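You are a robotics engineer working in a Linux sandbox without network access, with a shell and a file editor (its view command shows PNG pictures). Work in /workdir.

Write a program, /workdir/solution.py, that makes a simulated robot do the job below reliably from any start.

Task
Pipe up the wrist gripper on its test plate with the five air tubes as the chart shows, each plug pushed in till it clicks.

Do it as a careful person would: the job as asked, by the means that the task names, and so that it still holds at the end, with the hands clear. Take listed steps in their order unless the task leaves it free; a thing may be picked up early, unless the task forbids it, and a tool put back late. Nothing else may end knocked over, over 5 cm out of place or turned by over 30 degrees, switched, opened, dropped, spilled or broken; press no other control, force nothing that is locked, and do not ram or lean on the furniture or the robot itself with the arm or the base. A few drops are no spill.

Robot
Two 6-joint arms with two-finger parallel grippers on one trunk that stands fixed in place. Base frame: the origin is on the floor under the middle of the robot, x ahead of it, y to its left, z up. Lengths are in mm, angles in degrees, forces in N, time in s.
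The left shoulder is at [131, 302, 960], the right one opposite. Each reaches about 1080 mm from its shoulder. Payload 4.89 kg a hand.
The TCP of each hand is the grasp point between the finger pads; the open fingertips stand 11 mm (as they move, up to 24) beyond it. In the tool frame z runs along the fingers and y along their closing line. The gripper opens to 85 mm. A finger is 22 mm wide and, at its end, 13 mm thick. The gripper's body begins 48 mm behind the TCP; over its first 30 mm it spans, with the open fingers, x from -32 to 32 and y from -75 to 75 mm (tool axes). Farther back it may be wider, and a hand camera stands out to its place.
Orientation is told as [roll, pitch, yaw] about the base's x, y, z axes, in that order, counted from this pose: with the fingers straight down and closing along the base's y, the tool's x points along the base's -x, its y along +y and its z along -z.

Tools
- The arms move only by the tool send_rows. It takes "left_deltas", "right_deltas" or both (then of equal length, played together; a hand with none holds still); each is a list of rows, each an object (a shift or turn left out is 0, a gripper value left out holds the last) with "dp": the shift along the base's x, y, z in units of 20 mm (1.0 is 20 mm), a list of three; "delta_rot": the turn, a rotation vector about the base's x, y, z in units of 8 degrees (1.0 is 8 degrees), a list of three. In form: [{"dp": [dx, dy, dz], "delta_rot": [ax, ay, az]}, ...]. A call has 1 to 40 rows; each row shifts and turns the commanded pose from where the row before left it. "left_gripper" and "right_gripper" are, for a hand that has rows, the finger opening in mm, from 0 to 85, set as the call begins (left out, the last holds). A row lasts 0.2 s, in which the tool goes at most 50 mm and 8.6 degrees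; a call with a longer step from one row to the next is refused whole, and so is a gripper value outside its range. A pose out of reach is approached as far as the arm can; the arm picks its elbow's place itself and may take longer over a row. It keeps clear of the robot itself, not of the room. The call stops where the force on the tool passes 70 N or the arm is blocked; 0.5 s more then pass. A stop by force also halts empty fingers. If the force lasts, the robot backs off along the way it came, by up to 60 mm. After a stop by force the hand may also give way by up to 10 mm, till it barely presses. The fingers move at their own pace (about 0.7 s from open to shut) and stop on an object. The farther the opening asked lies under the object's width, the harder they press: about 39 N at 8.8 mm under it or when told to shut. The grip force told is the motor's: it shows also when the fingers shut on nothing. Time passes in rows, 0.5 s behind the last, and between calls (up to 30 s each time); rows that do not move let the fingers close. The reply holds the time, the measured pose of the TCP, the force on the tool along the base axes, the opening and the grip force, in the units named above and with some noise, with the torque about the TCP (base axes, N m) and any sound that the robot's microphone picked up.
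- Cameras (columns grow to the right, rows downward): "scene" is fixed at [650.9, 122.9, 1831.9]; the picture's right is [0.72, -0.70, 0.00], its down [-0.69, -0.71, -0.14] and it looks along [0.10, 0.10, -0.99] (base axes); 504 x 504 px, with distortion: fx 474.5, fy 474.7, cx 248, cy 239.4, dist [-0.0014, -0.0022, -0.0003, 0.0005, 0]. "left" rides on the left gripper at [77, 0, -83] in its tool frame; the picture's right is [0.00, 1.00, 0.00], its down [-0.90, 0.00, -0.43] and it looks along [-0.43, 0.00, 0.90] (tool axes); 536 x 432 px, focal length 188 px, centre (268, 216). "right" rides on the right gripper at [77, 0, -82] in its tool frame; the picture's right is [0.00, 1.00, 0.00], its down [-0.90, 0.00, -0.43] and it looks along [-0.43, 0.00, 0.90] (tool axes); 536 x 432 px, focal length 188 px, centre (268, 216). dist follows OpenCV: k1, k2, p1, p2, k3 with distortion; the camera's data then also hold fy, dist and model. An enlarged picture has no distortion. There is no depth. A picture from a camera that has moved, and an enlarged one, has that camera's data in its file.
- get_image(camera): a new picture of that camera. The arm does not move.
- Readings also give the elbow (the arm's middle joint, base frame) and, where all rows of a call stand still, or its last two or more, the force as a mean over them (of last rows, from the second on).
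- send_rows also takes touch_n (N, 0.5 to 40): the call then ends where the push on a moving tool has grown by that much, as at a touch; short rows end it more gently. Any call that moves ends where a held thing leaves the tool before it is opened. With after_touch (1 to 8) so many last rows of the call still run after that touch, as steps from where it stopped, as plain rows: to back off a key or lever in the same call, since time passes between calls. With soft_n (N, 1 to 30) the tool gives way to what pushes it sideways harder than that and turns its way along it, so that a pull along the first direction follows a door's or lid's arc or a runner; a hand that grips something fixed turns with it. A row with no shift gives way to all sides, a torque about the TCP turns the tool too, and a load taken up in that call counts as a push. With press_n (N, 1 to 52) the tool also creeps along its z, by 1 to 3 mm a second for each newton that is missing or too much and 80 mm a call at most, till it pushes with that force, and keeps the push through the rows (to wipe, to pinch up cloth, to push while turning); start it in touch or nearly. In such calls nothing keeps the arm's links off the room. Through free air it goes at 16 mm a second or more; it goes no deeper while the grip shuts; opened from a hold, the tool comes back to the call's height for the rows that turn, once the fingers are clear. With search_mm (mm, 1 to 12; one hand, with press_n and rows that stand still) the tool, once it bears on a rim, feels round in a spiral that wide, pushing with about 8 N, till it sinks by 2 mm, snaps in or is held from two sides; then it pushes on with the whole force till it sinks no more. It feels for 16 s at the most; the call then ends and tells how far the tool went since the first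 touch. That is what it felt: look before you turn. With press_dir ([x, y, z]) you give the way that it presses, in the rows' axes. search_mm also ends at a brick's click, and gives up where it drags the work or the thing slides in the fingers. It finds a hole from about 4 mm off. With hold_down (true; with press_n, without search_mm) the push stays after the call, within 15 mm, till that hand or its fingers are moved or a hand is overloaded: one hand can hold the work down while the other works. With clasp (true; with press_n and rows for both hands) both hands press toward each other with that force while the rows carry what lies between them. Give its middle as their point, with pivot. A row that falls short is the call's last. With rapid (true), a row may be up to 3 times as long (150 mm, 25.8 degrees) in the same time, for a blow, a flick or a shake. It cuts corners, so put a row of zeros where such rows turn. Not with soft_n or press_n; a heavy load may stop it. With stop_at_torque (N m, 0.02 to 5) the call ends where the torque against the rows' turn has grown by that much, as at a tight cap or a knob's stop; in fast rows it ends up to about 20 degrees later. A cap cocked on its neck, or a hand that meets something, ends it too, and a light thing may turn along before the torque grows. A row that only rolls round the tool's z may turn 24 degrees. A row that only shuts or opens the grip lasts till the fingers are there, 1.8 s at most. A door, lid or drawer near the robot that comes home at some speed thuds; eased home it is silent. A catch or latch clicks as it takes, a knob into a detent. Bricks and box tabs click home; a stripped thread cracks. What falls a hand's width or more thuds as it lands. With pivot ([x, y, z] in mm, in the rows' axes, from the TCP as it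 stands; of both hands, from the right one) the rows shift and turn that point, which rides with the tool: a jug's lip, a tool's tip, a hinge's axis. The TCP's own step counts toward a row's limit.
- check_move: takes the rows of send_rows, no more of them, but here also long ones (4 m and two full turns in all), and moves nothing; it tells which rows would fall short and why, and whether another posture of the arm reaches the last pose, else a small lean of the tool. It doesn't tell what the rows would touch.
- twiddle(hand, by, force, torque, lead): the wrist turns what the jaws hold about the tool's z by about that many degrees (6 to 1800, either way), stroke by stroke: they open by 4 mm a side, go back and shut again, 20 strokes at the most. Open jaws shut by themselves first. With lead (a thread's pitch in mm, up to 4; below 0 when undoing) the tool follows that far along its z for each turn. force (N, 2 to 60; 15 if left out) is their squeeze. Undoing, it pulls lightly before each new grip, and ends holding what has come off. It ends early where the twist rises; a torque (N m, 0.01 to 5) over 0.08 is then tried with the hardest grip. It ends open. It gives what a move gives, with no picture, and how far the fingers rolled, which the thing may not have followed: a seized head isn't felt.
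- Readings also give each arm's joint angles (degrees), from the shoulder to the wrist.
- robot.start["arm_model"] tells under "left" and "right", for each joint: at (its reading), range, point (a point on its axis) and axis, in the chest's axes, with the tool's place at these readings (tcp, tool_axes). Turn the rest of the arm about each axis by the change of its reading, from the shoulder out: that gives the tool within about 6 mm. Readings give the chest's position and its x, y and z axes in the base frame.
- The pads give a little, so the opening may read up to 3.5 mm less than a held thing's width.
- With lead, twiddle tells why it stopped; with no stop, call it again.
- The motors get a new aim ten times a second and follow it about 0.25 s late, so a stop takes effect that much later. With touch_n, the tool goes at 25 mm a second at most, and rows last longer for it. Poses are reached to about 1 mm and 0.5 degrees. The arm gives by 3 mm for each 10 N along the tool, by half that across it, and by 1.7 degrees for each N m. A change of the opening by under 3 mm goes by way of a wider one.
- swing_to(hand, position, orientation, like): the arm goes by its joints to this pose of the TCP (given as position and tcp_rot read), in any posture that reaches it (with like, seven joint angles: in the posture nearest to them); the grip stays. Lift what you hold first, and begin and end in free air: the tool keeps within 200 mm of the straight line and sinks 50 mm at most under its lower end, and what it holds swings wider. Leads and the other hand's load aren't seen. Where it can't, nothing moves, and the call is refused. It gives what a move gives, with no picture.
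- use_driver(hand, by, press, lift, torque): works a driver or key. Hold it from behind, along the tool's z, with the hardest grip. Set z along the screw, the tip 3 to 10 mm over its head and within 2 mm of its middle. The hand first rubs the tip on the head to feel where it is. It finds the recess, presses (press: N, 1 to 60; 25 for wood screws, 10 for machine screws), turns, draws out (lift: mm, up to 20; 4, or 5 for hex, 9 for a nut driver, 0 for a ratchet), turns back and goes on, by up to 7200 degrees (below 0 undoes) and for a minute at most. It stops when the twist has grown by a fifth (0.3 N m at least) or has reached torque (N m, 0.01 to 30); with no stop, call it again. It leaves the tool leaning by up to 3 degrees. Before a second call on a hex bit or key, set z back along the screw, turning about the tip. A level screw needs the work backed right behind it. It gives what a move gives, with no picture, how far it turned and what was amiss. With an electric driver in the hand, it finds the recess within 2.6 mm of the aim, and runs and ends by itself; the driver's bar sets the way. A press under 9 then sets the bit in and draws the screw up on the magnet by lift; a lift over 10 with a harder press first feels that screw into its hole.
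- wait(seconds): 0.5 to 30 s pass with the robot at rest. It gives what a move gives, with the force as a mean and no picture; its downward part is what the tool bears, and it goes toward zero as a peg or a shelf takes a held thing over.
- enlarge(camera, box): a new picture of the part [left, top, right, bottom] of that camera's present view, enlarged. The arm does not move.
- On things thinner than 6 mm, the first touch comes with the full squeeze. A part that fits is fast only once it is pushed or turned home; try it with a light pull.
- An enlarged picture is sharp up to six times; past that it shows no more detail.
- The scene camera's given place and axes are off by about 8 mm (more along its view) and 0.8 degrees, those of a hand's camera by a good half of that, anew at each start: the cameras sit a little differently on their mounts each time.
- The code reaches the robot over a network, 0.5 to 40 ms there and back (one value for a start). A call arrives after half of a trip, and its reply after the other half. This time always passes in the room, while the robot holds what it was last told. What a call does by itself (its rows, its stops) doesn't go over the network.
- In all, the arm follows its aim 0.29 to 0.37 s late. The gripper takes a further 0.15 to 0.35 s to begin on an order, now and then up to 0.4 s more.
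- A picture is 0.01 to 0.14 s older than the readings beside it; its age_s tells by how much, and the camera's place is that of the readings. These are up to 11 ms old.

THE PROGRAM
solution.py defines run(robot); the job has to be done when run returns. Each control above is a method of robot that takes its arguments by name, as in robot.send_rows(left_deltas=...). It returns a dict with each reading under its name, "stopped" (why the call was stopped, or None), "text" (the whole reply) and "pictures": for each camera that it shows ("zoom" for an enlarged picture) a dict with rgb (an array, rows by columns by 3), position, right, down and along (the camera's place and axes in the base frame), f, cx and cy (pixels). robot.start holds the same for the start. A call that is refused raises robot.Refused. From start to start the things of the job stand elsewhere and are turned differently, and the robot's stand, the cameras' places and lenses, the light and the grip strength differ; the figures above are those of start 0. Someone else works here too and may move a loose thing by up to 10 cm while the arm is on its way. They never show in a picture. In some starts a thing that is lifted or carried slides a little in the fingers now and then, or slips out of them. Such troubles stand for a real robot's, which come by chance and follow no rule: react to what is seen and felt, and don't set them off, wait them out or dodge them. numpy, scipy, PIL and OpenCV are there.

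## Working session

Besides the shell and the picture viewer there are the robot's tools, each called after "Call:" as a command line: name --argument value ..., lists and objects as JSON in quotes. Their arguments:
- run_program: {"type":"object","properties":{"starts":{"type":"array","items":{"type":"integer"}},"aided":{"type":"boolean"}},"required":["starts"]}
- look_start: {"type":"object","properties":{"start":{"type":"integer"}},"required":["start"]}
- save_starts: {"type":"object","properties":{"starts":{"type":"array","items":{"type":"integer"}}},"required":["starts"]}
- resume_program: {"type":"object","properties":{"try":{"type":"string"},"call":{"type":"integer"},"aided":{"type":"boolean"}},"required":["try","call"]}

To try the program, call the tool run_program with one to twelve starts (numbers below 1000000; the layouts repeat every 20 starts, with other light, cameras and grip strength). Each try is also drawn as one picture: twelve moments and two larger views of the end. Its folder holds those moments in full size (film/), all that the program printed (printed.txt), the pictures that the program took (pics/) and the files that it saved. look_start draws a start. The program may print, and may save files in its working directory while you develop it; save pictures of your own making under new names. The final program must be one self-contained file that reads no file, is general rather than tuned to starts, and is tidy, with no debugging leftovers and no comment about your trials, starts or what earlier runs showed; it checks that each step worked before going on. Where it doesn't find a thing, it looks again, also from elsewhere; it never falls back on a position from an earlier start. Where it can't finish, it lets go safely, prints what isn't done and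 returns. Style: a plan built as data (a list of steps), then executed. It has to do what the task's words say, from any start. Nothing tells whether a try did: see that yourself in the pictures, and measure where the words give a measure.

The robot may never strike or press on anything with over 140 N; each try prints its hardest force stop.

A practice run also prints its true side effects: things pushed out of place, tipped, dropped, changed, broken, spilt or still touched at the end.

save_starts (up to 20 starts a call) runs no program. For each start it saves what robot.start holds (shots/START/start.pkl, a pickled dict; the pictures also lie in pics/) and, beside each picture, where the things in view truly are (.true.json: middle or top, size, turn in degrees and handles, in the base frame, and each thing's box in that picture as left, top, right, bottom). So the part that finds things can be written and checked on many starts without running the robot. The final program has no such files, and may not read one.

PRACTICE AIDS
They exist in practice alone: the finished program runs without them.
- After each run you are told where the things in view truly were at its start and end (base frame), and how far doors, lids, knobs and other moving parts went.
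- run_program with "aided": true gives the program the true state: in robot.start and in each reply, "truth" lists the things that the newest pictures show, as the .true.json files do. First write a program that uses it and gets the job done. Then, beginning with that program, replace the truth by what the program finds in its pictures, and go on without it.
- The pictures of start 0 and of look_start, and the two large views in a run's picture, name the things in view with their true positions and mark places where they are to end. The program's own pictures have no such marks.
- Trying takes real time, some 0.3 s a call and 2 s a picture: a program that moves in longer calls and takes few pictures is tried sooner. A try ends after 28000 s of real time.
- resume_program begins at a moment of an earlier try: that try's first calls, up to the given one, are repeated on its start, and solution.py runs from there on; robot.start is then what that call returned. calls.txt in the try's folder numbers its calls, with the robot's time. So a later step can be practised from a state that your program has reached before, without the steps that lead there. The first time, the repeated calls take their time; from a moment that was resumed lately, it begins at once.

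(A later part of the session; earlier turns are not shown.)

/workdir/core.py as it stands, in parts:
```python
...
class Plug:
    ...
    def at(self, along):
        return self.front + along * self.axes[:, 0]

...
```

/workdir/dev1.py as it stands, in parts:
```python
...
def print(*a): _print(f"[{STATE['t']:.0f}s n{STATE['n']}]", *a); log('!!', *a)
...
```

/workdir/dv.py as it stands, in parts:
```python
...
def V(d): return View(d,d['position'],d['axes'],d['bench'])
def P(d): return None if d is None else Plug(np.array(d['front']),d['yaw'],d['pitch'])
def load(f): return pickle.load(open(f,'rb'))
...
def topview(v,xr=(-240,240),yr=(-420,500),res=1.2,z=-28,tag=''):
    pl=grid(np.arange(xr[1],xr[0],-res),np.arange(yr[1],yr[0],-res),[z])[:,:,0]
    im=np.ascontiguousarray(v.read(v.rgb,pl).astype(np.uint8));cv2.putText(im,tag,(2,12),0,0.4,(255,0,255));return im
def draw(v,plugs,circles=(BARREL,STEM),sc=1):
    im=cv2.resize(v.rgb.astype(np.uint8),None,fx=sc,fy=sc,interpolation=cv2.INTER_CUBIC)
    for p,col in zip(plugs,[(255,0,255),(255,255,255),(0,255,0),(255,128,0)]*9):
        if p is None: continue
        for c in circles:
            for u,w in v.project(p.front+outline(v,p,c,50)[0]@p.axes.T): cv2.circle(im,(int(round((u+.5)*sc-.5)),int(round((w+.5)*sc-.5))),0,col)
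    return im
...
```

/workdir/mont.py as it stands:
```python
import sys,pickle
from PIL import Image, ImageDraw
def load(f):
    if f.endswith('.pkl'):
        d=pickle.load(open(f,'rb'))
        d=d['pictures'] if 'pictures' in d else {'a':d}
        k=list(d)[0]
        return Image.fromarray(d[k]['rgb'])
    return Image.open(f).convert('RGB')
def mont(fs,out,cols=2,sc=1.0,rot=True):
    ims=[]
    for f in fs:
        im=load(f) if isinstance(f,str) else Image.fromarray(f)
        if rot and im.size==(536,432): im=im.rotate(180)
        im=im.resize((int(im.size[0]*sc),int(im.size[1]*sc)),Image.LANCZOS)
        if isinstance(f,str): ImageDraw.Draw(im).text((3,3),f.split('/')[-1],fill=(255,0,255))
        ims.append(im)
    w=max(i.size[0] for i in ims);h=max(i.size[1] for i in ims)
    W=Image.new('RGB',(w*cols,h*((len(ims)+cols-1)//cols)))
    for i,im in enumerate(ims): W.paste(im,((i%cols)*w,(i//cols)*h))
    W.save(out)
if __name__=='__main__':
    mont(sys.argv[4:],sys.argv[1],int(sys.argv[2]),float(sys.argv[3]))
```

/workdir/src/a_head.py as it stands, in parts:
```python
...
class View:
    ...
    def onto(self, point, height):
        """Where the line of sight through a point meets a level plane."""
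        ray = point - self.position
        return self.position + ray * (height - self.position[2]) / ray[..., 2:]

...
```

View /workdir/v/b.png

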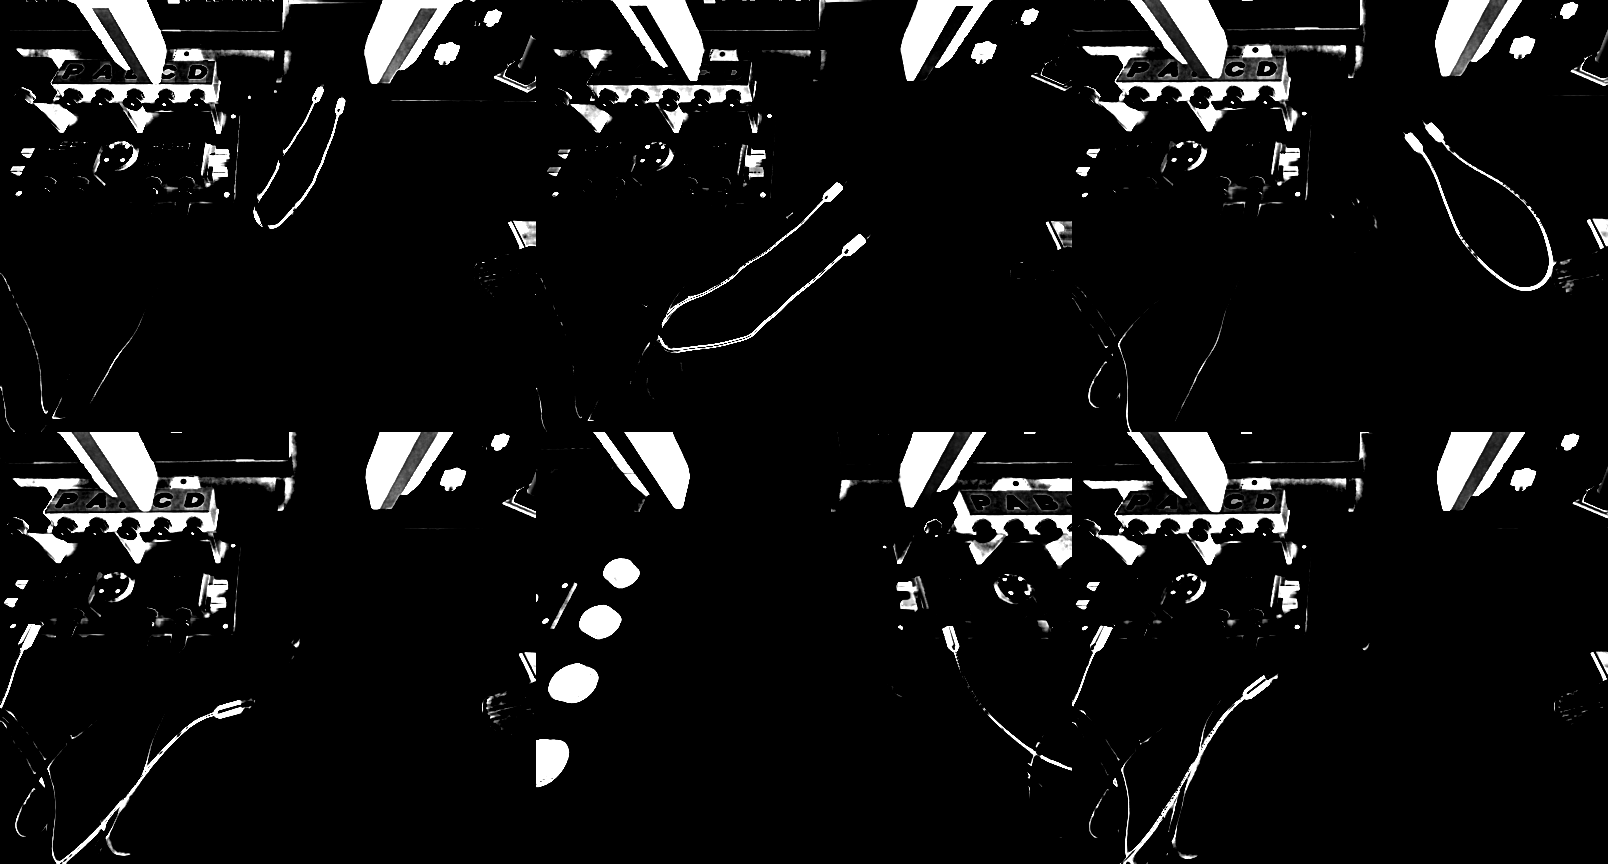

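Call:
run_program --starts '[23,20]' --aided true

```text
start 23: the program ran to its end; ended at 1893 s after 1205 calls; force stops 2, the hardest at 103 N; side effects: none; picture: runs/014_start23/film.png
truly, at the start (base frame, mm): blue air tube middle [882.0, 495.0, 743.0]; blue tube plug middle [969.0, 469.0, 747.0], turned -118.0 degrees; blue tube plug middle [951.0, 436.0, 747.0], turned -118.0 degrees; red air tube middle [844.0, 409.0, 743.0]; red tube plug middle [959.0, 389.0, 747.0], turned -92.0 degrees; red tube plug middle [958.0, 351.0, 747.0], turned -92.0 degrees; yellow air tube middle [708.0, 354.0, 743.0]; yellow tube plug middle [828.0, 393.0, 747.0], turned -80.0 degrees; yellow tube plug middle [834.0, 356.0, 747.0], turned -80.0 degrees; green air tube middle [682.0, -86.0, 743.0]; green tube plug middle [783.0, -4.0, 747.0], turned -59.0 degrees; green tube plug middle [803.0, -37.0, 747.0], turned -59.0 degrees; black air tube middle [806.0, -192.0, 743.0]; black tube plug middle [910.0, -114.0, 747.0], turned -62.0 degrees; black tube plug middle [928.0, -147.0, 747.0], turned -62.0 degrees; star knob middle [745.0, -380.0, 887.0], turned -90.0 degrees
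truly, at the end (base frame, mm): blue air tube middle [820.0, 233.0, 821.0]; blue tube plug middle [892.0, 228.0, 840.0], turned -91.0 degrees; blue tube plug middle [891.0, 286.0, 840.0], turned -90.0 degrees; red air tube middle [766.0, 216.0, 779.0]; red tube plug middle [807.0, 134.0, 772.0], turned -91.0 degrees; red tube plug middle [892.0, 190.0, 840.0], turned -90.0 degrees; yellow air tube middle [760.0, 114.0, 782.0]; yellow tube plug middle [779.0, 6.0, 747.0], turned -142.0 degrees; yellow tube plug middle [892.0, 152.0, 840.0], turned -90.0 degrees; green air tube middle [757.0, 110.0, 781.0]; green tube plug middle [807.0, 226.0, 773.0], turned -90.0 degrees; green tube plug middle [892.0, 114.0, 840.0], turned -89.0 degrees; black air tube middle [756.0, 120.0, 771.0]; black tube plug middle [808.0, 268.0, 773.0], turned -90.0 degrees; black tube plug middle [891.0, 76.0, 840.0], turned -90.0 degrees; star knob middle [745.0, -380.0, 887.0], turned -90.0 degrees
11865), np.float64(-188.7718488704279), 135.0] [ -63.5 -109.6  138.4]
[797s n67] REACH left [  23.6 -188.8  102. ] [ -63.9 -112.6  140. ]
[798s n67] REACH left [ -73.  -162.9   77. ] [ -63.9 -112.6  139.9]
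[801s n68] REACH left [ -47.3 -190.   249. ] [ -63.1 -109.9  138.6]
[803s n69] REACH left [np.float64(36.074944538701786), np.float64(-149.61218636104218), 135.0] [ -63.1 -109.8  138.6]
[804s n69] REACH left [  36.1 -149.6  102. ] [ -64.1 -112.9  139.9]
[805s n69] REACH left [ -60.5 -123.7   77. ] [ -64.1 -112.9  140. ]
[805s n70] Taking the yellow tube: the hand does not get at the plug.
[808s n70] REACH left [ -47.3 -190.   249. ] [ -63.3 -109.5  138.5]
[810s n71] REACH left [np.float64(36.074944538701786), np.float64(-147.7163119803613), 135.0] [ -63.3 -109.5  138.5]
[812s n71] REACH left [  36.1 -147.7  102. ] [ -63.6 -113.1  140.1]
[813s n71] REACH left [ -60.5 -121.8   77. ] [ -63.6 -113.1  140.1]
[813s n72] Taking the yellow tube: the hand does not get at the plug.
[816s n72] REACH left [ -47.3 -190.   249. ] [ -63.2 -109.9  139. ]
[890s n78] The yellow tube to B: no yellow plug could be taken.
[925s n87] Taking the black tube: the tube is no longer there.
[955s n94] Taking the black tube: the tube is no longer there.
[1016s n112] The black tube to D: no black plug could be taken.
[1094s n120] Taking the yellow tube: the fingers shut to 3.6 mm.
[1148s n129] Taking the yellow tube: the fingers met something on the way down.
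[1192s n136] The yellow tube to B: no yellow plug could be taken.
[1266s n156] Taking the black tube: the tube is no longer there.
[1365s n166] The black tube to D: the plug has slid too far in the fingers.
[1406s n172] Taking the yellow tube: the fingers met something on the way down.
[1433s n176] Taking the yellow tube: the hand does not get at the plug.
[1447s n178] The yellow tube to B: no yellow plug could be taken.
[1516s n185] The green tube to C: the plug is not in its port.
[1586s n192] Taking the yellow tube: the fingers met something on the way down.
[1654s n199] Taking the yellow tube: the fingers met something on the way down.
[1688s n202] The yellow tube to B: no yellow plug could be taken.
[1716s n204] The green tube to C: the plug slipped out of the fingers.
[1778s n209] Taking the green tube: the hand does not get at the plug.
[1790s n211] Taking the green tube: the hand does not get at the plug.
[1838s n216] Taking the green tube: the fingers met something on the way down.
clicked 10 heard 11 real 2906 cpu 297

start 20: the program ran to its end; ended at 1782 s after 1115 calls; force stops 0; side effects: none; picture: runs/014_start20/film.png
truly, at the start (base frame, mm): blue air tube middle [732.0, 520.0, 743.0]; blue tube plug middle [818.0, 548.0, 747.0], turned -84.0 degrees; blue tube plug middle [822.0, 510.0, 747.0], turned -84.0 degrees; red air tube middle [864.0, 475.0, 743.0]; red tube plug middle [988.0, 495.0, 747.0], turned -90.0 degrees; red tube plug middle [988.0, 457.0, 747.0], turned -90.0 degrees; yellow air tube middle [725.0, 432.0, 743.0]; yellow tube plug middle [847.0, 403.0, 747.0], turned -112.0 degrees; yellow tube plug middle [833.0, 367.0, 747.0], turned -112.0 degrees; green air tube middle [860.0, -14.0,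 745.0]; green tube plug middle [981.0, 19.0, 747.0], turned -87.0 degrees; green tube plug middle [995.0, -24.0, 747.0], turned -87.0 degrees; black air tube middle [878.0, -56.0, 744.0]; black tube plug middle [1011.0, -96.0, 747.0], turned -114.0 degrees; black tube plug middle [986.0, -130.0, 747.0], turned -109.0 degrees; star knob middle [745.0, -380.0, 887.0], turned -90.0 degrees
truly, at the end (base frame, mm): blue air tube middle [795.0, 249.0, 790.0]; blue tube plug middle [830.0, 344.0, 748.0], turned -35.0 degrees; blue tube plug middle [892.0, 228.0, 840.0], turned -90.0 degrees; red air tube middle [784.0, 216.0, 786.0]; red tube plug middle [892.0, 190.0, 840.0], turned -90.0 degrees; red tube plug middle [807.0, 134.0, 772.0], turned -90.0 degrees; yellow air tube middle [745.0, 117.0, 808.0]; yellow tube plug middle [892.0, 152.0, 839.0], turned -90.0 degrees; yellow tube plug middle [807.0, 91.0, 773.0], turned -89.0 degrees; green air tube middle [763.0, 112.0, 780.0]; green tube plug middle [892.0, 114.0, 840.0], turned -90.0 degrees; green tube plug middle [807.0, 225.0, 773.0], turned -88.0 degrees; black air tube middle [750.0, 132.0, 770.0]; black tube plug middle [892.0, 76.0, 840.0], turned -90.0 degrees; black tube plug middle [806.0, 267.0, 773.0], turned -89.0 degrees; star knob middle [745.0, -380.0, 887.0], turned -90.0 degrees
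[293s n20] Taking the green tube: the fingers met something on the way down.
[336s n25] Taking the green tube: the fingers met something on the way down.
[358s n28] Taking the green tube: the fingers met something on the way down.
[522s n44] Taking the red tube: the fingers met something on the way down.
[542s n47] Taking the red tube: the fingers met something on the way down.
[581s n52] The red tube to A: no red plug could be taken.
[694s n73] The yellow tube to B: no yellow plug could be taken.
[860s n103] The blue tube to P: no blue plug could be taken.
[882s n105] Taking the red tube: the fingers met something on the way down.
[904s n107] Taking the red tube: the fingers met something on the way down.
[952s n112] Taking the red tube: the fingers met something on the way down.
[971s n114] Taking the red tube: the fingers met something on the way down.
[1001s n117] The red tube to A: no red plug could be taken.
[1101s n135] Taking the yellow tube: the tube is no longer there.
[1116s n138] Taking the yellow tube: the tube is no longer there.
[1130s n141] Taking the yellow tube: the tube is no longer there.
[1133s n141] The yellow tube to B: no yellow plug could be taken.
[1212s n152] Taking the blue tube: the fingers met something on the way down.
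[1234s n154] Taking the blue tube: the fingers met something on the way down.
[1281s n159] Taking the blue tube: the fingers met something on the way down.
[1282s n159] The blue tube to P: no blue plug could be taken.
[1335s n164] Taking the red tube: the fingers met something on the way down.
[1501s n180] Taking the yellow tube: the fingers met something on the way down.
[1515s n182] The yellow tube to B: no yellow plug could be taken.
[1647s n193] REACH left [  59. -154.  187.] [  55.8 -124.5  188.9]
[1651s n195] The blue tube to AIR: the plug is not in its port.
[1684s n203] The blue tube to AIR: no blue plug could be taken.
[1724s n211] The blue tube to AIR: no blue plug could be taken.
[1769s n219] The blue tube to AIR: no blue plug could be taken.
[1782s n219] Not done: the blue tube to AIR.
clicked 9 heard 10 real 2730 cpu 243
```

```bash
cd /workdir; cut -c1-170 runs/014_start23/log.txt | head -130
```

```text
rig [815.8 179.9 772.9] [0.  0.  0.1] mounts [ 1.1 -4.8  6.8 -0.5 -0.4 -0.1] [-4.  -3.5  7.2 -0.8  0.  -0.1] [152.8 164.8 162.1] [163.  173.6 170. ] t 49.5
yellow RIGHT OPEN t 49.5 call 31
   1 over (22,218,-26,y15) (30,180,-26,y15) | true (21,214,-26,y10) (26,177,-26,y10)
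   2 close (20.2,214.7,-26.0) y10 p0.0 | true (20.6,214.4,-25.9) y10 p0.0 crowd 0.104
      take left lean 0 at [  4.9 212.1  -4.7] err [ 0.   0.3 -0. ] w 14.0 slack 1.0
   3 held (15.4,-0.0,-21.3) y0 p0.1 | est (14.4,-0.0,-20.5) y0 p-0.9 0.89 | true (15.6,0.2,-21.1) y0 p0.2 w 14.0
      push by 7.3 to [-25.3 -88.2  20.8] F [-4.4 -0.6  4.7] clicks 0
      push by 11.0 to [-14.3 -88.4  20.9] F [-27.8   5.4   7.7] clicks 1
red RIGHT GRIP t 94.8 call 62
   4 over  | true (152,208,-26,y-2) (151,170,-26,y-2)
   5 over (154,209,-26,y0) (153,172,-26,y0) | true (152,208,-26,y-2) (151,170,-26,y-2)
   6 close (151.6,208.0,-26.0) y-2 p0.0 | true (151.7,208.4,-25.9) y-2 p0.0 crowd 0.000
      take left lean 0 at [136.1 208.5  -8.5] err [-0.3 -0.8 -0.2] w 14.2 slack 4.8
   7 held (15.8,0.0,-17.3) y0 p-0.1 | est (15.1,-0.1,-16.9) y0 p-1.1 0.86 | true (15.7,-0.3,-17.9) y0 p-0.2 w 14.2
      push by 6.5 to [-26.3 -46.1  16.9] F [-3.   1.7  1.9] clicks 1
      push by 11.3 to [-15.  -46.2  17. ] F [-27.9   7.3   8. ] clicks 2
black LEFT OPEN t 144.2 call 95
   8 over (103,-288,-26,y30) (121,-321,-26,y30) | true (101,-290,-26,y28) (119,-323,-26,y28)
   9 courses [(17, -31), (13, -31)]
      pull 441 right cost -2 [ -21.4 -328.4  -31. ] -> [-144.4 -303.2] twist -13 plug (-11,-297,-26,y3)
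   10 tube [ -21.4 -328.4  -31. ] -170 (array([ -21.3, -328.9,  -31. ]), np.float64(-169.99999999999983))
      take right lean 0 at [ -21.3 -328.9   -8.9] err [0.1 0.2 0.7] w 3.3 slack 1.5
   11 over (54,-340,-26,y0) (-14,-292,-26,y15) | true (-15,-293,-26,y11) (50,-339,-26,y4)
   12 close (-14.4,-293.6,-26.0) y10 p0.0 | true (-14.6,-293.4,-25.9) y11 p0.0 crowd 0.000
      take left lean 0 at [ -29.7 -296.4   -8.5] err [-0.3 -0.3 -0.2] w 13.8 slack 4.8
   13 held (15.9,0.0,-17.3) y0 p0.1 | est (14.8,-0.1,-16.7) y0 p-0.8 0.82 | true (15.4,0.6,-17.0) y0 p0.1 w 13.8
      push by 7.4 to [-25.3  88.1  16.8] F [-3.8 -1.3  0.3] clicks 2
      push by 10.3 to [-15.   88.2  17.2] F [-26.6   1.3   5.1] clicks 3
green LEFT GRIP t 233.5 call 149
   14 over  | true (-26,-179,-26,y30) (-7,-212,-26,y30)
   15 over (-27,-180,-26,y30) (-3,-210,-26,y30) | true (-26,-179,-26,y30) (-7,-212,-26,y30)
   16 close (-26.3,-179.5,-26.0) y30 p0.0 | true (-26.3,-178.9,-25.9) y30 p0.0 crowd 0.000
      take left lean 0 at [ -39.8 -187.1   -8.5] err [-0.1 -0.3  0.3] w 14.1 slack 4.8
   17 held (15.8,0.0,-17.7) y0 p0.2 | est (15.5,-0.1,-17.3) y0 p-0.6 0.86 | true (16.1,0.3,-17.4) y0 p0.1 w 14.1
      push by 7.0 to [-26.3  46.1  17.6] F [-2.9  0.5 -0.2] clicks 3
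      push by 11.3 to [-15.   46.1  17.9] F [-27.5   1.5   5.8] clicks 4
green C t 281.4 call 181
   18 over (-12,-227,-26,y-30) | true (-12,-228,-26,y-29)
   19 close (-12.0,-227.4,-26.0) y-29 p0.0 | true (-12.3,-227.8,-25.9) y-29 p0.0 crowd 0.000
      take left lean 0 at [ -25.5 -219.7   -8.5] err [-0.5 -0.7  0.1] w 13.9 slack 4.8
   20 held (15.5,0.0,-17.6) y0 p-0.2 | est (14.8,-0.1,-16.9) y-0 p-0.8 0.86 | true (15.2,-0.4,-16.9) y0 p0.8 w 13.9
      push by 7.4 to [ 58.1 -66.   84.1] F [-3.1 -2.3  0.6] clicks 4
      push by 10.5 to [ 68.6 -66.2  84.6] F [-27.3   1.1   5.1] clicks 5
black D t 327.6 call 213
   21 over (-61,-171,-26,y-60) | true (-62,-170,-26,y-62)
   22 close (-61.8,-169.8,-26.0) y-61 p0.0 | true (-62.4,-169.9,-25.9) y-62 p0.0 crowd 0.000
      take left lean 0 at [ -69.4 -156.3   -8.5] err [-0.2  0.3 -0. ] w 13.4 slack 4.8
   23 held (15.9,0.0,-17.4) y0 p0.2 | est (18.0,0.2,-19.3) y-0 p1.5 0.86 | true (15.8,0.3,-17.0) y0 p1.2 w 13.4
!! The black tube to D: the plug has turned too far in the fingers.
red A t 372.9 call 242
   24 over (-63,158,-26,y75) | true (-62,157,-26,y75)
   25 close (-62.7,157.1,-26.0) y76 p0.0 | true (-62.4,156.9,-25.9) y75 p0.0 crowd 0.000
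      take left lean 0 at [-66.6 142.1  -8.5] err [-0.2  0.3 -0. ] w 14.1 slack 4.8
   26 held (15.2,-0.0,-17.5) y0 p-0.2 | est (14.2,-0.1,-16.6) y0 p-1.3 0.86 | true (15.5,-0.1,-17.7) y0 p-0.3 w 14.1
      push by 6.0 to [58.3 10.  83.7] F [-4.1 -2.4  1.3] clicks 5
      push by 13.5 to [71.8  9.9 83.7] F [-28.5   1.    6.2] clicks 6
yellow B t 418.1 call 271
   27 over (-83,79,-26,y60) | true (-86,81,-26,y67)
   28 close None | true (-86.5,80.6,-25.9) y67 p0.0 
   29 over (-83,79,-26,y60) | true (-86,81,-26,y67)
   30 over (-85,89,-26,y75) (-157,-59,-26,y165) (-176,-70,-26,y-180) | true (-86,81,-26,y67)
   31 close None | true (-92.8,65.9,-25.9) y-113 p0.0 
   32 over (-85,87,-26,y75) (-159,-59,-26,y165) (-177,-70,-26,y-180) | true (-86,81,-26,y67)
   33 courses [(21, -5)]
      pull 902 right cost 39 [-114.2  -73.9  -19. ] -> [  62.  -217.4] twist -13 plug (25,-190,-26,y144)
   34 tube [-114.2  -73.9  -19. ] -10 (array([-114.1,  -73.4,  -19. ]), np.float64(-10.000000000000037))
      take right lean 0 at [-114.1  -73.4   -7.4] err [0.7 0.3 0.1] w 2.5 slack 12.0
      STOP 484.0 call 307 stopped in row 10 (right hand): the force on the tool changed by as much as was asked; the commanded pose now 
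      STOP 492.3 call 311 stopped in row 4 (right hand): the force on the tool passed its limit at 88 N (the readings are from after the
!! REACH left [ -47.3 -190.   249. ] [ -96.1 -109.8  258.1]
   35 over (-40,-6,-26,y75) (-56,-152,-26,y15) (-57,-110,-26,y75) | true (-43,-3,-26,y82)
!! REACH left [np.float64(-45.04994714232606), np.float64(-252.86026379643025), 135.0] [ -96.  -109.7  258. ]
!! REACH left [ -45.  -252.9  102. ] [ -96.3 -112.7  256.2]
!! REACH left [ -70.9 -156.3   77. ] [ -96.  -113.   255.6]
   36 close None | true (-1.0,-87.9,0.1) y-0 p0.0 
!! REACH left [ -47.3 -190.   249. ] [ -97.6 -109.6  248.7]
   37 over (-40,-6,-26,y75) (-56,-152,-26,y15) (-57,-108,-26,y75) | true (-43,-3,-26,y82)
!! REACH left [np.float64(36.074944538701786), np.float64(-148.49839234890965), 135.0] [ -98.  -111.4  250.4]
!! REACH left [  36.1 -148.5  102. ] [ -96.1 -113.4  254. ]
!! REACH left [ -60.5 -122.6   77. ] [ -96.1 -113.5  253.2]
   38 close None | true (-1.0,-87.9,0.1) y-0 p0.0 
!! REACH left [ -47.3 -190.   249. ] [ -97.  -109.2  246. ]
   39 over (-40,-5,-26,y75) (-56,-151,-26,y15) (-57,-109,-26,y75) | true (-43,-3,-26,y82)
   40 courses [(61, 5)]
      pull 839 left cost 48 [ -92.1 -193.2  -31. ] -> [-172.3 -218.9] twist -16 plug (-71,-52,-26,y59)
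!! REACH left [np.float64(-92.1354288149294), np.float64(-193.24339717799643), 135.0] [ -90.5 -117.   185.1]
!! REACH left [ -92.1 -193.2   76.1] [ -90.9 -120.1  186.4]
   41 tube [ -92.1 -193.2  -31. ] -128 (array([ -92.5, -192.9,  -31. ]), np.float64(-127.50000000000003))
!! REACH left [ -92.5 -192.9   39.1] [ -90.8 -125.4  181. ]
!! REACH left [ -92.5 -192.9    9.1] [ -90.4 -125.5  180.7]
!! REACH left [ -92.5 -192.9    9.1] [ -90.4 -125.5  180.7]
!! REACH left [ -92.5 -192.9    9.1] [ -90.4 -125.5  180.7]
!! REACH left [ -92.5 -192.9    9.1] [ -90.4 -125.5  180.7]
!! REACH left [ -92.5 -192.9    9.1] [ -90.4 -125.5  180.7]
      take left lean 0 at [ -92.5 -192.9   -8.9] err [  2.1  67.4 189.6] w 12.9 slack 1.5
!! Taking the yellow tube: the left hand did not get to its place.
!! The yellow tube to B: no yellow plug could be taken.
blue AIR t 526.6 call 339
!! REACH left [ -47.3 -190.   249. ] [ -92.9 -120.   171.8]
   42 over  | true (161,285,-26,y-28) (143,252,-26,y-28)
   43 over (162,284,-26,y-30) (145,250,-26,y-30) | true (161,285,-26,y-28) (143,252,-26,y-28)
   44 close (142.8,251.9,-26.0) y-28 p0.0 | true (142.8,252.0,-25.9) y-28 p0.0 crowd 0.000
      take left lean 0 at [129.1 259.2  -8.5] err [0.6 0.7 0.4] w 14.0 slack 4.8
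   45 held (15.2,-0.0,-18.0) y0 p-0.5 | est (14.4,-0.2,-17.4) y-0 p-1.8 0.75 | true (15.4,-0.1,-18.0) y0 p-1.0 w 14.0
      push by 7.4 to [ 59.1 105.6  84. ] F [-5.2  0.   1.8] clicks 6
      push by 11.1 to [ 70.2 105.4  84.4] F [-29.1   0.7   3.7] clicks 7
blue P t 571.5 call 367
   46 over (100,158,-26,y15) (-3,71,-26,y-30) | true (97,155,-26,y12)
   47 courses [(45, 67), (26, 7)]
      pull 359 left cost 108 [-50.4 108.2   3. ] -> [-59.4 195.4] twist 41 plug (-19,208,-26,y18)
   48 tube [-50.4 108.2   3. ] 123 (array([-50.4, 108.2,   3. ]), np.float64(127.27056657793123))
      take left lean 0 at [-50.4 108.2  14.6] err [-0.5  0.3  0.2] w 3.1 slack 12.0
      STOP 595.4 call 383 stopped in row 6 (left hand): the force on the tool changed by as much as was asked; the commanded pose now li
   49 over (64,206,-26,y30) | true (61,204,-26,y31)
   50 close (60.1,204.7,-26.0) y31 p0.0 | true (60.5,204.0,-25.9) y31 p0.0 crowd 0.000
      take left lean 0 at [ 46.9 196.7  -8.5] err [-0.2 -0.8 -0.1] w 14.3 slack 4.8
   51 held (16.0,0.0,-17.4) y0 p0.0 | est (14.9,-0.1,-16.6) y0 p-1.4 0.90 | true (16.4,0.3,-17.6) y0 p0.2 w 14.3
      push by 6.1 to [57.7 47.9 83.9] F [-4.   1.5  0.4] clicks 7
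      push by 11.6 to [69.3 47.8 83.9] F [-28.8   4.8   5. ] clicks 8
black D t 643.0 call 413
!! REACH left [ -47.3 -190.   249. ] [  -9.3 -109.5  211. ]
   52 over (-16,-250,-26,y90) (52,-208,-26,y-90) | true (70,-177,-26,y-39)
!! REACH left [np.float64(-116.5), np.float64(-265.24419744090767), 135.0] [  -9.6 -109.9  211. ]
!! REACH left [-116.5 -265.2  102. ] [ -11.5 -113.5  212. ]
!! REACH left [ -16.5 -265.2   77. ] [ -11.5 -113.5  212. ]
   53 close (-34.8,-211.2,57.6) y82 p-85.3 | true (57.7,-167.1,-26.4) y141 p-11.0 crowd 0.498
       heard: pop
      take left lean 0 at [ -32.4 -195.2   74.5] err [ 1.4 -1.5  0.1] w 0.0 slack 4.8
!! Taking the black tube: the fingers shut to 0.0 mm.
!! REACH left [ -47.3 -190.   249. ] [ -35.7 -189.4  192.6]
```

```bash
cd /workdir && cat > top2.py <<'E'
from dv import *
ims=[]
for a in sys.argv[1:]:
    r,ns=a.split(':')
    for n in ns.split(','):
        f=glob.glob(f'runs/{r.replace("/","*start")}/{int(n):03d}_*.pkl')[0];d=load(f);tag=f[5:-4]+' '+d['colour']
        if 'over' in f or 'course' in f:
            v=V(d['view'] if 'over' in f else d['views'][0]);y=v.position[1];im=topview(v,yr=(y-320,y+320),xr=(-270,230),res=1.6,tag=tag)
            px=lambda p:(int((y+320-p[1])/1.6),int((230-p[0])/1.6))
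            for p in d.get('ests',[]): cv2.circle(im,px(P(p).front),3,(255,0,255))
            for c in d.get('courses',[]):
                for q in c: cv2.circle(im,px(v.onto(q,-28)),1,(255,int(np.clip((q[2]+31)*4,0,255)),255))
            ims.append(im)
        else:
            for v in (d.get('views') or [d['view']])[-2:]:
                im=cv2.resize(np.ascontiguousarray(draw(V(v),[P(d.get('est'))])[::-1,::-1]),(400,322),interpolation=cv2.INTER_AREA);cv2.putText(im,tag,(2,12),0,0.4,(255,0,255));ims.append(im)
mont(ims,'v/a.png',4,1,rot=False)
E
python3 top2.py 014/23:23,24,27,28,30,33,34,35,46,47,52; sed -n 305,313p runs/014_start23/calls.txt | cut -c1-260
```

```text
305 476.9 s send_rows
306 477.8 s send_rows
307 484.0 s send_rows
308 486.7 s send_rows
309 489.1 s send_rows
310 490.1 s send_rows
311 492.3 s send_rows
312 495.3 s send_rows
313 495.4 s enlarge
```

View /workdir/v/a.png

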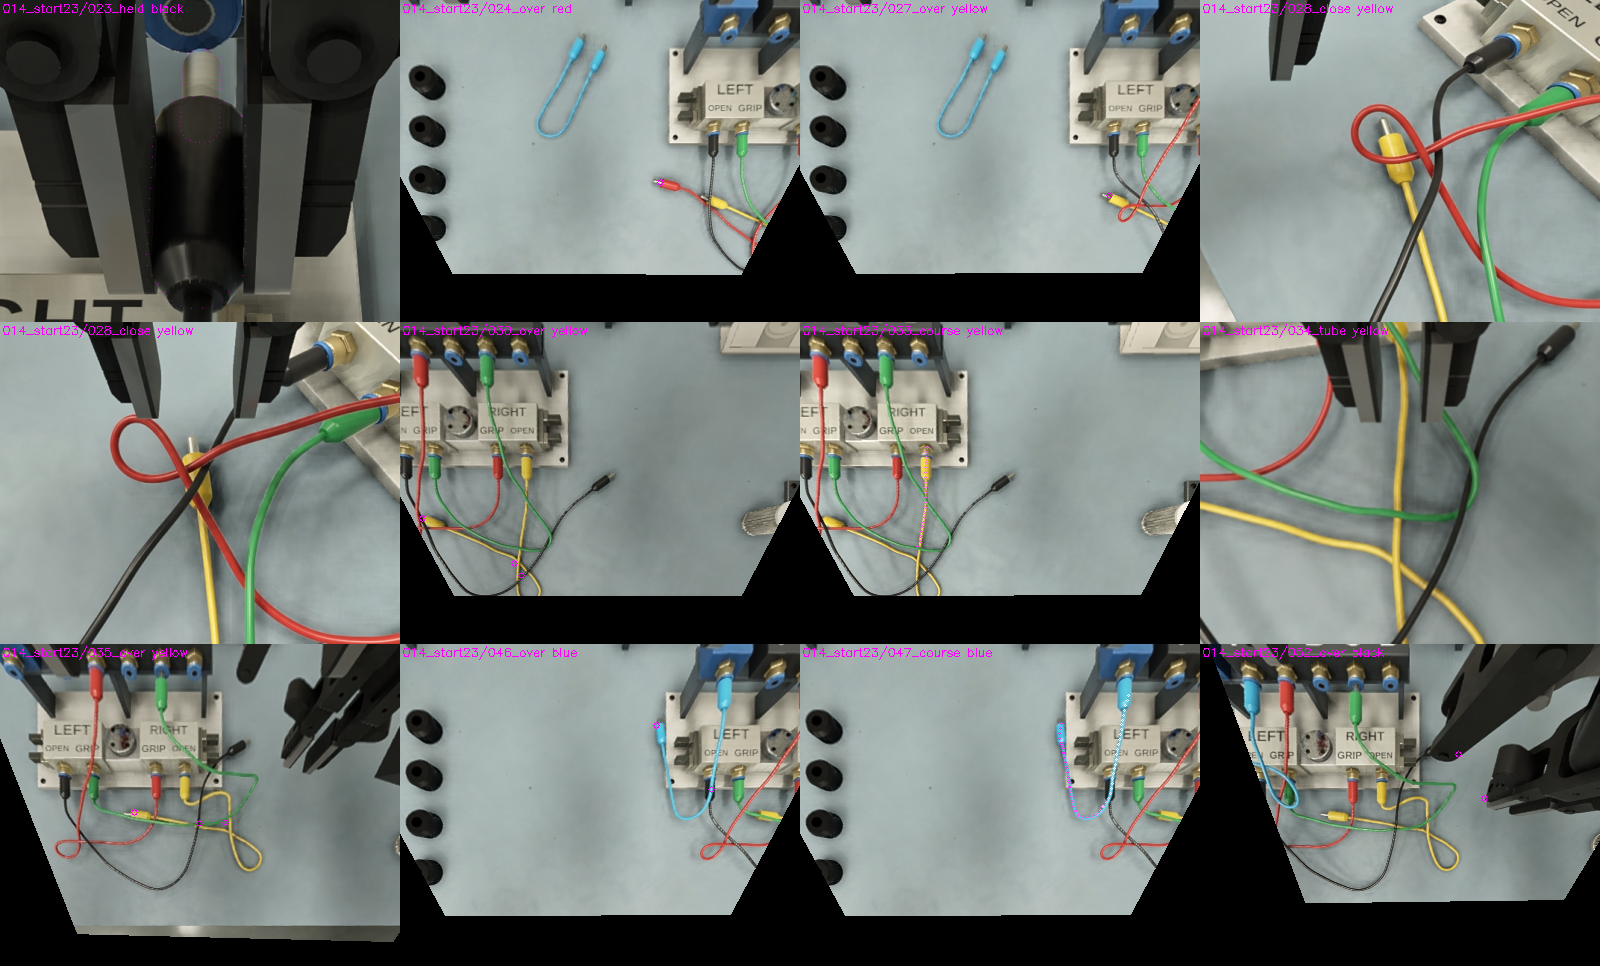

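```bash
cd /workdir && ls runs/014_start23/film; grep -n "STOP\|heard" runs/014_start23/log.txt | grep -v "as much as" | cut -c1-200; cut -c1-150 runs/014_start20/log.txt | grep -v "push by\|held" | head -120
```

```text
00_0s.png
01_52s.png
02_101s.png
03_186s.png
04_289s.png
05_448s.png
06_648s.png
07_813s.png
08_1010s.png
09_1314s.png
10_1616s.png
11_1893s.png
69:      STOP 492.3 call 311 stopped in row 4 (right hand): the force on the tool passed its limit at 88 N (the readings are from after the
127:       heard: pop
134:      STOP 677.8 call 437 stopped in row 4 (right hand): the force on the tool passed its limit at 103 N (the readings are from after th
404:       heard: thud
426:       heard: pop
rig [815.7 179.6 772.8] [ 0.  0. -0.] mounts [ 3.8 -1.2  1.  -0.3 -0.1 -0.3] [-0.3  1.6  1.6 -0.3 -0.  -0.2] [185.9 195.5 199.2] [186.  201.  206.6] t
yellow RIGHT OPEN t 49.2 call 31
   1 over (40,221,-26,y-15) (28,185,-26,y-15) | true (39,220,-26,y-22) (25,184,-26,y-22)
   2 close (24.4,184.7,-26.0) y-22 p0.0 | true (24.7,184.4,-25.8) y-22 p0.0 crowd 0.000
      take left lean 0 at [ 10.  190.5  -8.5] err [-2.1  0.8  0.1] w 14.0 slack 4.8
red RIGHT GRIP t 87.0 call 56
   4 over  | true (180,315,-26,y0) (180,277,-26,y0)
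   5 over (183,316,-26,y0) (183,278,-26,y0) | true (180,315,-26,y0) (180,277,-26,y0)
   6 close (180.1,277.3,-26.0) y-0 p0.0 | true (180.2,277.4,-25.8) y0 p0.0 crowd 0.000
      take left lean 8 at [162.  277.3  -7.3] err [0.2 0.4 0.1] w 14.1 slack 3.4
black LEFT OPEN t 134.7 call 87
   8 over (183,-312,-26,y-15) (204,-282,-26,y-30) | true (203,-279,-26,y-24) (178,-312,-26,y-19)
   9 courses [(64, -25), (63, -27)]
      pull 797 right cost -3 [  30.7 -252.1  -29. ] -> [-173.2 -258. ] twist 13 plug (-13,-283,-26,y-9)
   10 tube [  30.7 -252.1  -29. ] 151 (array([  30.7, -252.1,  -29. ]), np.float64(150.6253422049766))
      take right lean 0 at [  30.7 -252.1   -8.9] err [ 0.5 -0.1  0.1] w 3.2 slack 3.5
   11 over (-21,-331,-26,y-30) (45,-239,-26,y-15) | true (44,-237,-26,y-10) (-22,-329,-26,y-26)
   12 close (-22.8,-329.5,-26.0) y-27 p0.0 | true (-22.5,-329.1,-25.8) y-26 p0.0 crowd 0.000
      take left lean 8 at [ -39.  -321.4   -7.3] err [ 0.4 -0.4  0.2] w 13.8 slack 3.4
green LEFT GRIP t 223.7 call 138
   14 over  | true (108,-165,-26,y-3) (95,-214,-26,y-14)
   15 over (108,-163,-26,y0) (97,-215,-26,y-15) | true (108,-165,-26,y-3) (95,-214,-26,y-14)
   16 close (95.6,-213.4,-26.0) y-14 p0.0 | true (95.1,-213.5,-25.8) y-14 p0.0 crowd 0.000
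      take left lean 15 at [  75.4 -208.4   -6.6] err [-0.1  0.   0.1] w 13.3 slack 2.2
green C t 270.9 call 169
   18 over (4,-155,-26,y-30) | true (2,-155,-26,y-35)
   19 courses [(27, -31)]
      pull 678 left cost 199 [ -82.1 -101.1  -31. ] -> [-128.1   98.4] twist -31 plug (-80,8,-26,y-62)
   20 tube [ -82.1 -101.1  -31. ] 140 (array([ -81.4, -100.4,  -31. ]), np.float64(144.00000000000003))
      take left lean 0 at [ -81.4 -100.4   -8.9] err [-1.  -0.7 -2.5] w 53.0 slack 1.5
!! Taking the green tube: the fingers met something on the way down.
   21 over (3,-154,-26,y-30) (-202,-40,-26,y-180) | true (2,-155,-26,y-35)
   22 close None | true (-15.7,46.4,0.2) y-180 p0.0 
   23 over (3,-154,-26,y-30) (-202,-40,-26,y-180) | true (2,-155,-26,y-35)
   24 courses [(28, -7)]
      pull 701 left cost 302 [-117.7  -65.4  -31. ] -> [-164.6  153.9] twist -25 plug (-93,21,-26,y-62)
   25 tube [-117.7  -65.4  -31. ] 140 (array([-117.3,  -65. ,  -31. ]), np.float64(140.00000000000003))
      take left lean 0 at [-117.3  -65.    -8.9] err [-0.7 -0.3 -0.8] w 53.6 slack 1.5
!! Taking the green tube: the fingers met something on the way down.
   26 over (-4,-156,-26,y-45) | true (-4,-156,-26,y-45)
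   27 courses [(60, 1)]
      pull 757 left cost 213 [-83.2 -79.6 -31. ] -> [-181.4  110.9] twist -14 plug (-119,19,-26,y-56)
   28 tube [-83.2 -79.6 -31. ] 138 (array([-82.8, -79.2, -31. ]), np.float64(137.50000000000003))
      take left lean 0 at [-82.8 -79.2  -8.9] err [ 0.5 -0.4 -1.3] w 53.1 slack 1.5
!! Taking the green tube: the fingers met something on the way down.
   29 over (-4,-156,-26,y-45) | true (-4,-156,-26,y-45)
   30 courses [(61, 5)]
      pull 757 left cost 275 [-71.8 -91.  -31. ] -> [-184.1  -87.2] twist 21 plug (-95,-118,-26,y-19)
   31 tube [-71.8 -91.  -31. ] 132 (array([-71. , -90.3, -31. ]), np.float64(132.5))
      take left lean 0 at [-71.  -90.3  -8.9] err [-2.  -0.4  0.5] w 3.4 slack 1.5
   32 over (-85,-152,-26,y-60) | true (-83,-150,-26,y-53)
   33 close (-83.1,-149.6,-26.0) y-53 p0.0 | true (-82.9,-150.0,-25.8) y-53 p0.0 crowd 0.000
      take left lean 0 at [ -92.4 -137.2   -8.5] err [ 0.2 -0.7  0. ] w 13.9 slack 4.8
black D t 432.5 call 270
   35 over (-96,-151,-26,y-75) | true (-94,-151,-26,y-70)
   36 close (-93.9,-150.5,-26.0) y-70 p0.0 | true (-93.9,-151.2,-25.8) y-70 p0.0 crowd 0.000
      take left lean 0 at [ -99.2 -135.9   -8.5] err [0.6 0.1 0.2] w 13.9 slack 4.8
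red A t 473.7 call 298
   38 over (-54,72,-26,y75) (-85,-1,-26,y-120) | true (-53,75,-26,y74)
   39 close None | true (-56.9,59.7,-25.8) y-106 p0.0 
   40 over (-54,72,-26,y75) (-78,-16,-26,y-105) | true (-53,75,-26,y74)
   41 close None | true (-15.7,-45.6,0.2) y-180 p0.0 
   42 over (-54,72,-26,y75) (-77,-13,-26,y-105) | true (-53,75,-26,y74)
   43 courses [(11, -31)]
      pull 353 left cost 272 [-89.4 -27.1 -31. ] -> [-184.2  -36.2] twist -30 plug (-103,27,-26,y38)
   44 tube [-89.4 -27.1 -31. ] -125 (array([-91.1, -25.9, -31. ]), np.float64(-125.00000000000006))
      take left lean 0 at [-91.1 -25.9  -8.9] err [ 0.4  1.  -0.2] w 53.2 slack 1.5
!! Taking the red tube: the fingers met something on the way down.
   45 over (-49,65,-26,y75) (-66,-6,-26,y-105) | true (-47,67,-26,y73)
   46 courses [(11, -29), (6, -13)]
      pull 516 left cost 353 [-74.6 -10.5 -29. ] -> [-152.2   29.3] twist -46 plug (-79,59,-26,y22)
   47 tube [-74.6 -10.5 -29. ] -117 (array([-75.1, -10.3, -29. ]), np.float64(-117.49999999999991))
      take left lean 0 at [-75.1 -10.3  -8.9] err [-0.4  0.2  0.1] w 53.3 slack 3.5
!! Taking the red tube: the fingers met something on the way down.
   48 over (-48,68,-26,y75) | true (-46,66,-26,y72)
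   49 courses [(11, -23)]
      pull 350 left cost 519 [-87.1 -23.1 -23. ] -> [-176.5  -56.6] twist -22 plug (-104,12,-26,y43)
   50 tube [-87.1 -23.1 -23. ] -128 (array([-84.7, -25. , -23. ]), np.float64(-123.50000000000006))
      STOP 558.9 call 355 stopped in row 6 (left hand): the force on the tool changed by as much as was asked; the commanded pose now li
      take left lean 0 at [-84.7 -25.   -8.9] err [ 0.5 -0.4  7. ] w 3.4 slack 9.5
      STOP 566.5 call 360 stopped in row 4 (left hand): the force on the tool changed by as much as was asked; the commanded pose now li
   51 over (-38,37,-26,y60) | true (-38,36,-26,y60)
   52 close None | true (-37.7,36.3,-25.8) y60 p0.0 
!! The red tube to A: no red plug could be taken.
yellow B t 582.5 call 371
   53 over (-34,7,-26,y45) | true (-36,7,-26,y51)
   54 courses []
      pull 0 None
   55 over (-34,8,-26,y45) (-98,-67,-26,y30) | true (-36,7,-26,y51)
   56 close None | true (-35.7,6.6,-25.8) y51 p0.0 
   57 over (-34,7,-26,y45) (-95,-65,-26,y30) | true (-36,7,-26,y51)
   58 over (-34,7,-26,y45) | true (-36,7,-26,y51)
   59 over  | true (-36,7,-26,y51)
   60 over (-96,-65,-26,y30) (-37,14,-26,y60) | true (-36,7,-26,y51)
   61 over (-34,7,-26,y45) (-125,-90,-26,y-135) | true (-36,7,-26,y51)
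   62 close None | true (-15.7,-87.6,0.4) y-180 p1.0 
   63 over (-37,12,-26,y60) (-95,-65,-26,y30) | true (-36,7,-26,y51)
   64 over (-34,5,-26,y45) | true (-36,7,-26,y51)
   65 over  | true (-36,7,-26,y51)
   66 over (-98,-67,-26,y30) (-34,7,-26,y45) | true (-36,7,-26,y51)
   67 over (-34,7,-26,y45) (-125,-90,-26,y-135) | true (-36,7,-26,y51)
   68 courses [(58, 1)]
      pull 775 left cost 80 [-49.5 -81.8  -7. ] -> [ -59.8 -240.8] twist -8 plug (8,-254,-26,y-11)
   69 tube [-49.5 -81.8  -7. ] 150 (array([-49.5, -81.8,  -7. ]), np.float64(146.31588280947753))
      take left lean 0 at [-49.5 -81.8   4.6] err [ 0.3  0.2 -0.9] w 3.9 slack 12.0
      STOP 668.5 call 422 stopped in row 3 (left hand): the force on the tool changed by as much as was asked; the commanded pose now li
   70 over (-29,4,-26,y45) (-98,-68,-26,y30) | true (-30,3,-26,y48)
   71 close None | true (-30.4,3.3,-25.8) y48 p0.0 
   72 over (-28,6,-26,y45) (-121,-85,-26,y-135) | true (-30,3,-26,y48)
   73 close None | true (-16.7,-87.6,0.1) y-180 p-1.0 
!! The yellow tube to B: no yellow plug could be taken.
blue AIR t 695.0 call 441
   74 over  | true (10,369,-26,y1) (13,331,-26,y-2)
   75 over (15,331,-26,y0) (12,367,-26,y0) | true (10,369,-26,y1) (13,331,-26,y-2)
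   76 close (13.1,330.8,-26.0) y-2 p0.0 | true (13.2,331.1,-25.8) y-2 p0.0 crowd 0.000
      take left lean 0 at [ -2.4 331.3  -8.5] err [-0.4 -1.1  0. ] w 14.1 slack 4.8
blue P t 741.6 call 471
   78 over (103,158,-26,y15) | true (102,155,-26,y11)
   79 courses [(45, 65)]
      pull 268 None
```

View /workdir/runs/014_start23/film.png

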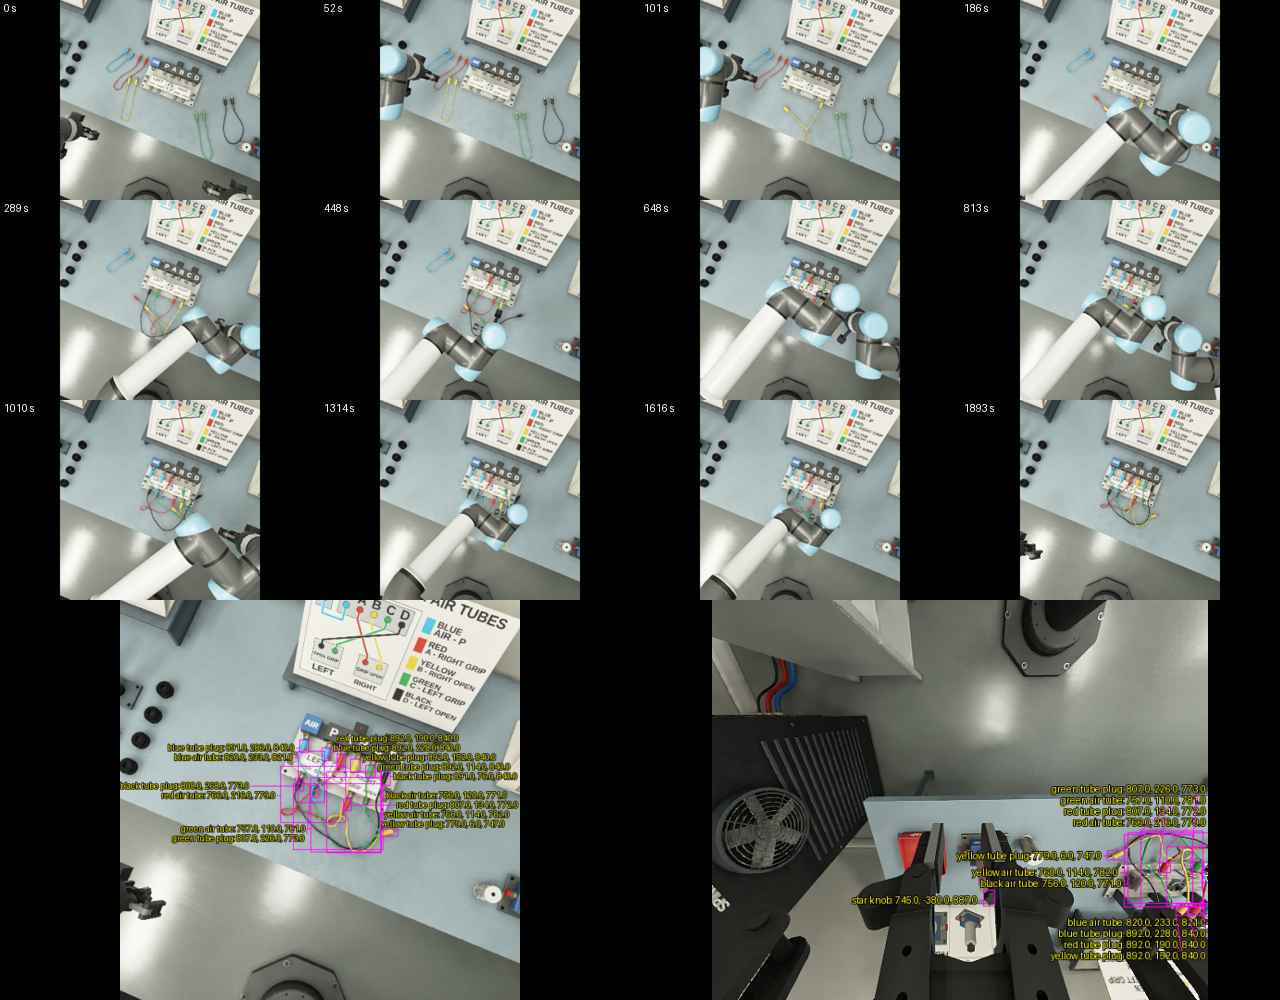

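```bash
cd /workdir && cat > trk.py <<'E'
from dv import *
for run in sys.argv[1:]:
    r,last=run.split(':');prev={}
    print(r)
    for f in sorted(glob.glob(f'runs/{r.replace("/","*start")}/[0-9]*.pkl'))[:int(last)]:
        d=load(f);out=[]
        for c,ps in d['truth'].items():
            ps=[P(p).at(-8) for p in ps];ps=[p for p in ps if p[2]<-12]
            if not ps: continue
            new=[p for p in ps if not any(np.linalg.norm(p-q)<12 for q in prev.get(c,[]))]
            if new: out.append(c[:3]+' '+' '.join(f'({p[0]:.0f},{p[1]:.0f})' for p in new));prev[c]=ps
        if out: print('  ',f.split('/')[-1][:-4],d['colour'],'|',' '.join(out))
E
python3 trk.py 014/23:28 014/20:42 012/23:34; python3 top2.py 014/20:14,18,20,26,32,35,38,53,78 014/23:8,14,18,21 012/23:19,23,30
```

```text
014/23
   001_over yellow | blu (154,289) (136,256) red (144,209) (143,171) yel (13,213) (19,176) gre (-33,-184) (-13,-217) bla (94,-294) (111,-327)
   003_held yellow | yel (-97,78)
   007_held red | red (-63,149)
   011_over black | bla (-22,-295) (42,-340)
   013_held black | bla (-27,-281)
   017_held green | bla (-75,-182)
   020_held green | bla (-68,-164)
   024_over red | bla (-53,-205)
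   026_held red | bla (-33,-204)
014/20
   001_over yellow | blu (2,368) (6,330) red (172,315) (172,277) yel (31,223) (17,187) gre (165,-161) (179,-204) bla (195,-276) (170,-310)
   003_held yellow | yel (-50,159)
   007_held red | red (-65,204)
   011_over black | gre (100,-165) (92,-215) bla (36,-236) (-30,-326)
   013_held black | bla (-49,-213)
   017_held green | gre (-5,-151) bla (-51,-182)
   026_over green | bla (-47,-169)
   032_over green | gre (-88,-144) bla (-147,-159)
   034_held green | red (-70,191) bla (-108,-148)
   037_held black | red (-78,96) yel (-48,53)
   038_over red | red (-55,67) yel (-49,37)
012/23
   001_over yellow | bla (94,-294) (112,-327) blu (153,289) (135,256) gre (-33,-184) (-13,-217) red (143,209) (142,171) yel (12,213) (18,176)
   007_over yellow | yel (-34,204) (-18,172)
   009_held yellow | yel (-69,158)
   013_held red | red (-75,194)
   016_over black | bla (-6,-286) (28,-337)
   018_held black | bla (-41,-265)
   022_held green | bla (-88,-160)
   027_over black | bla (-60,-100) gre (-26,-209)
```

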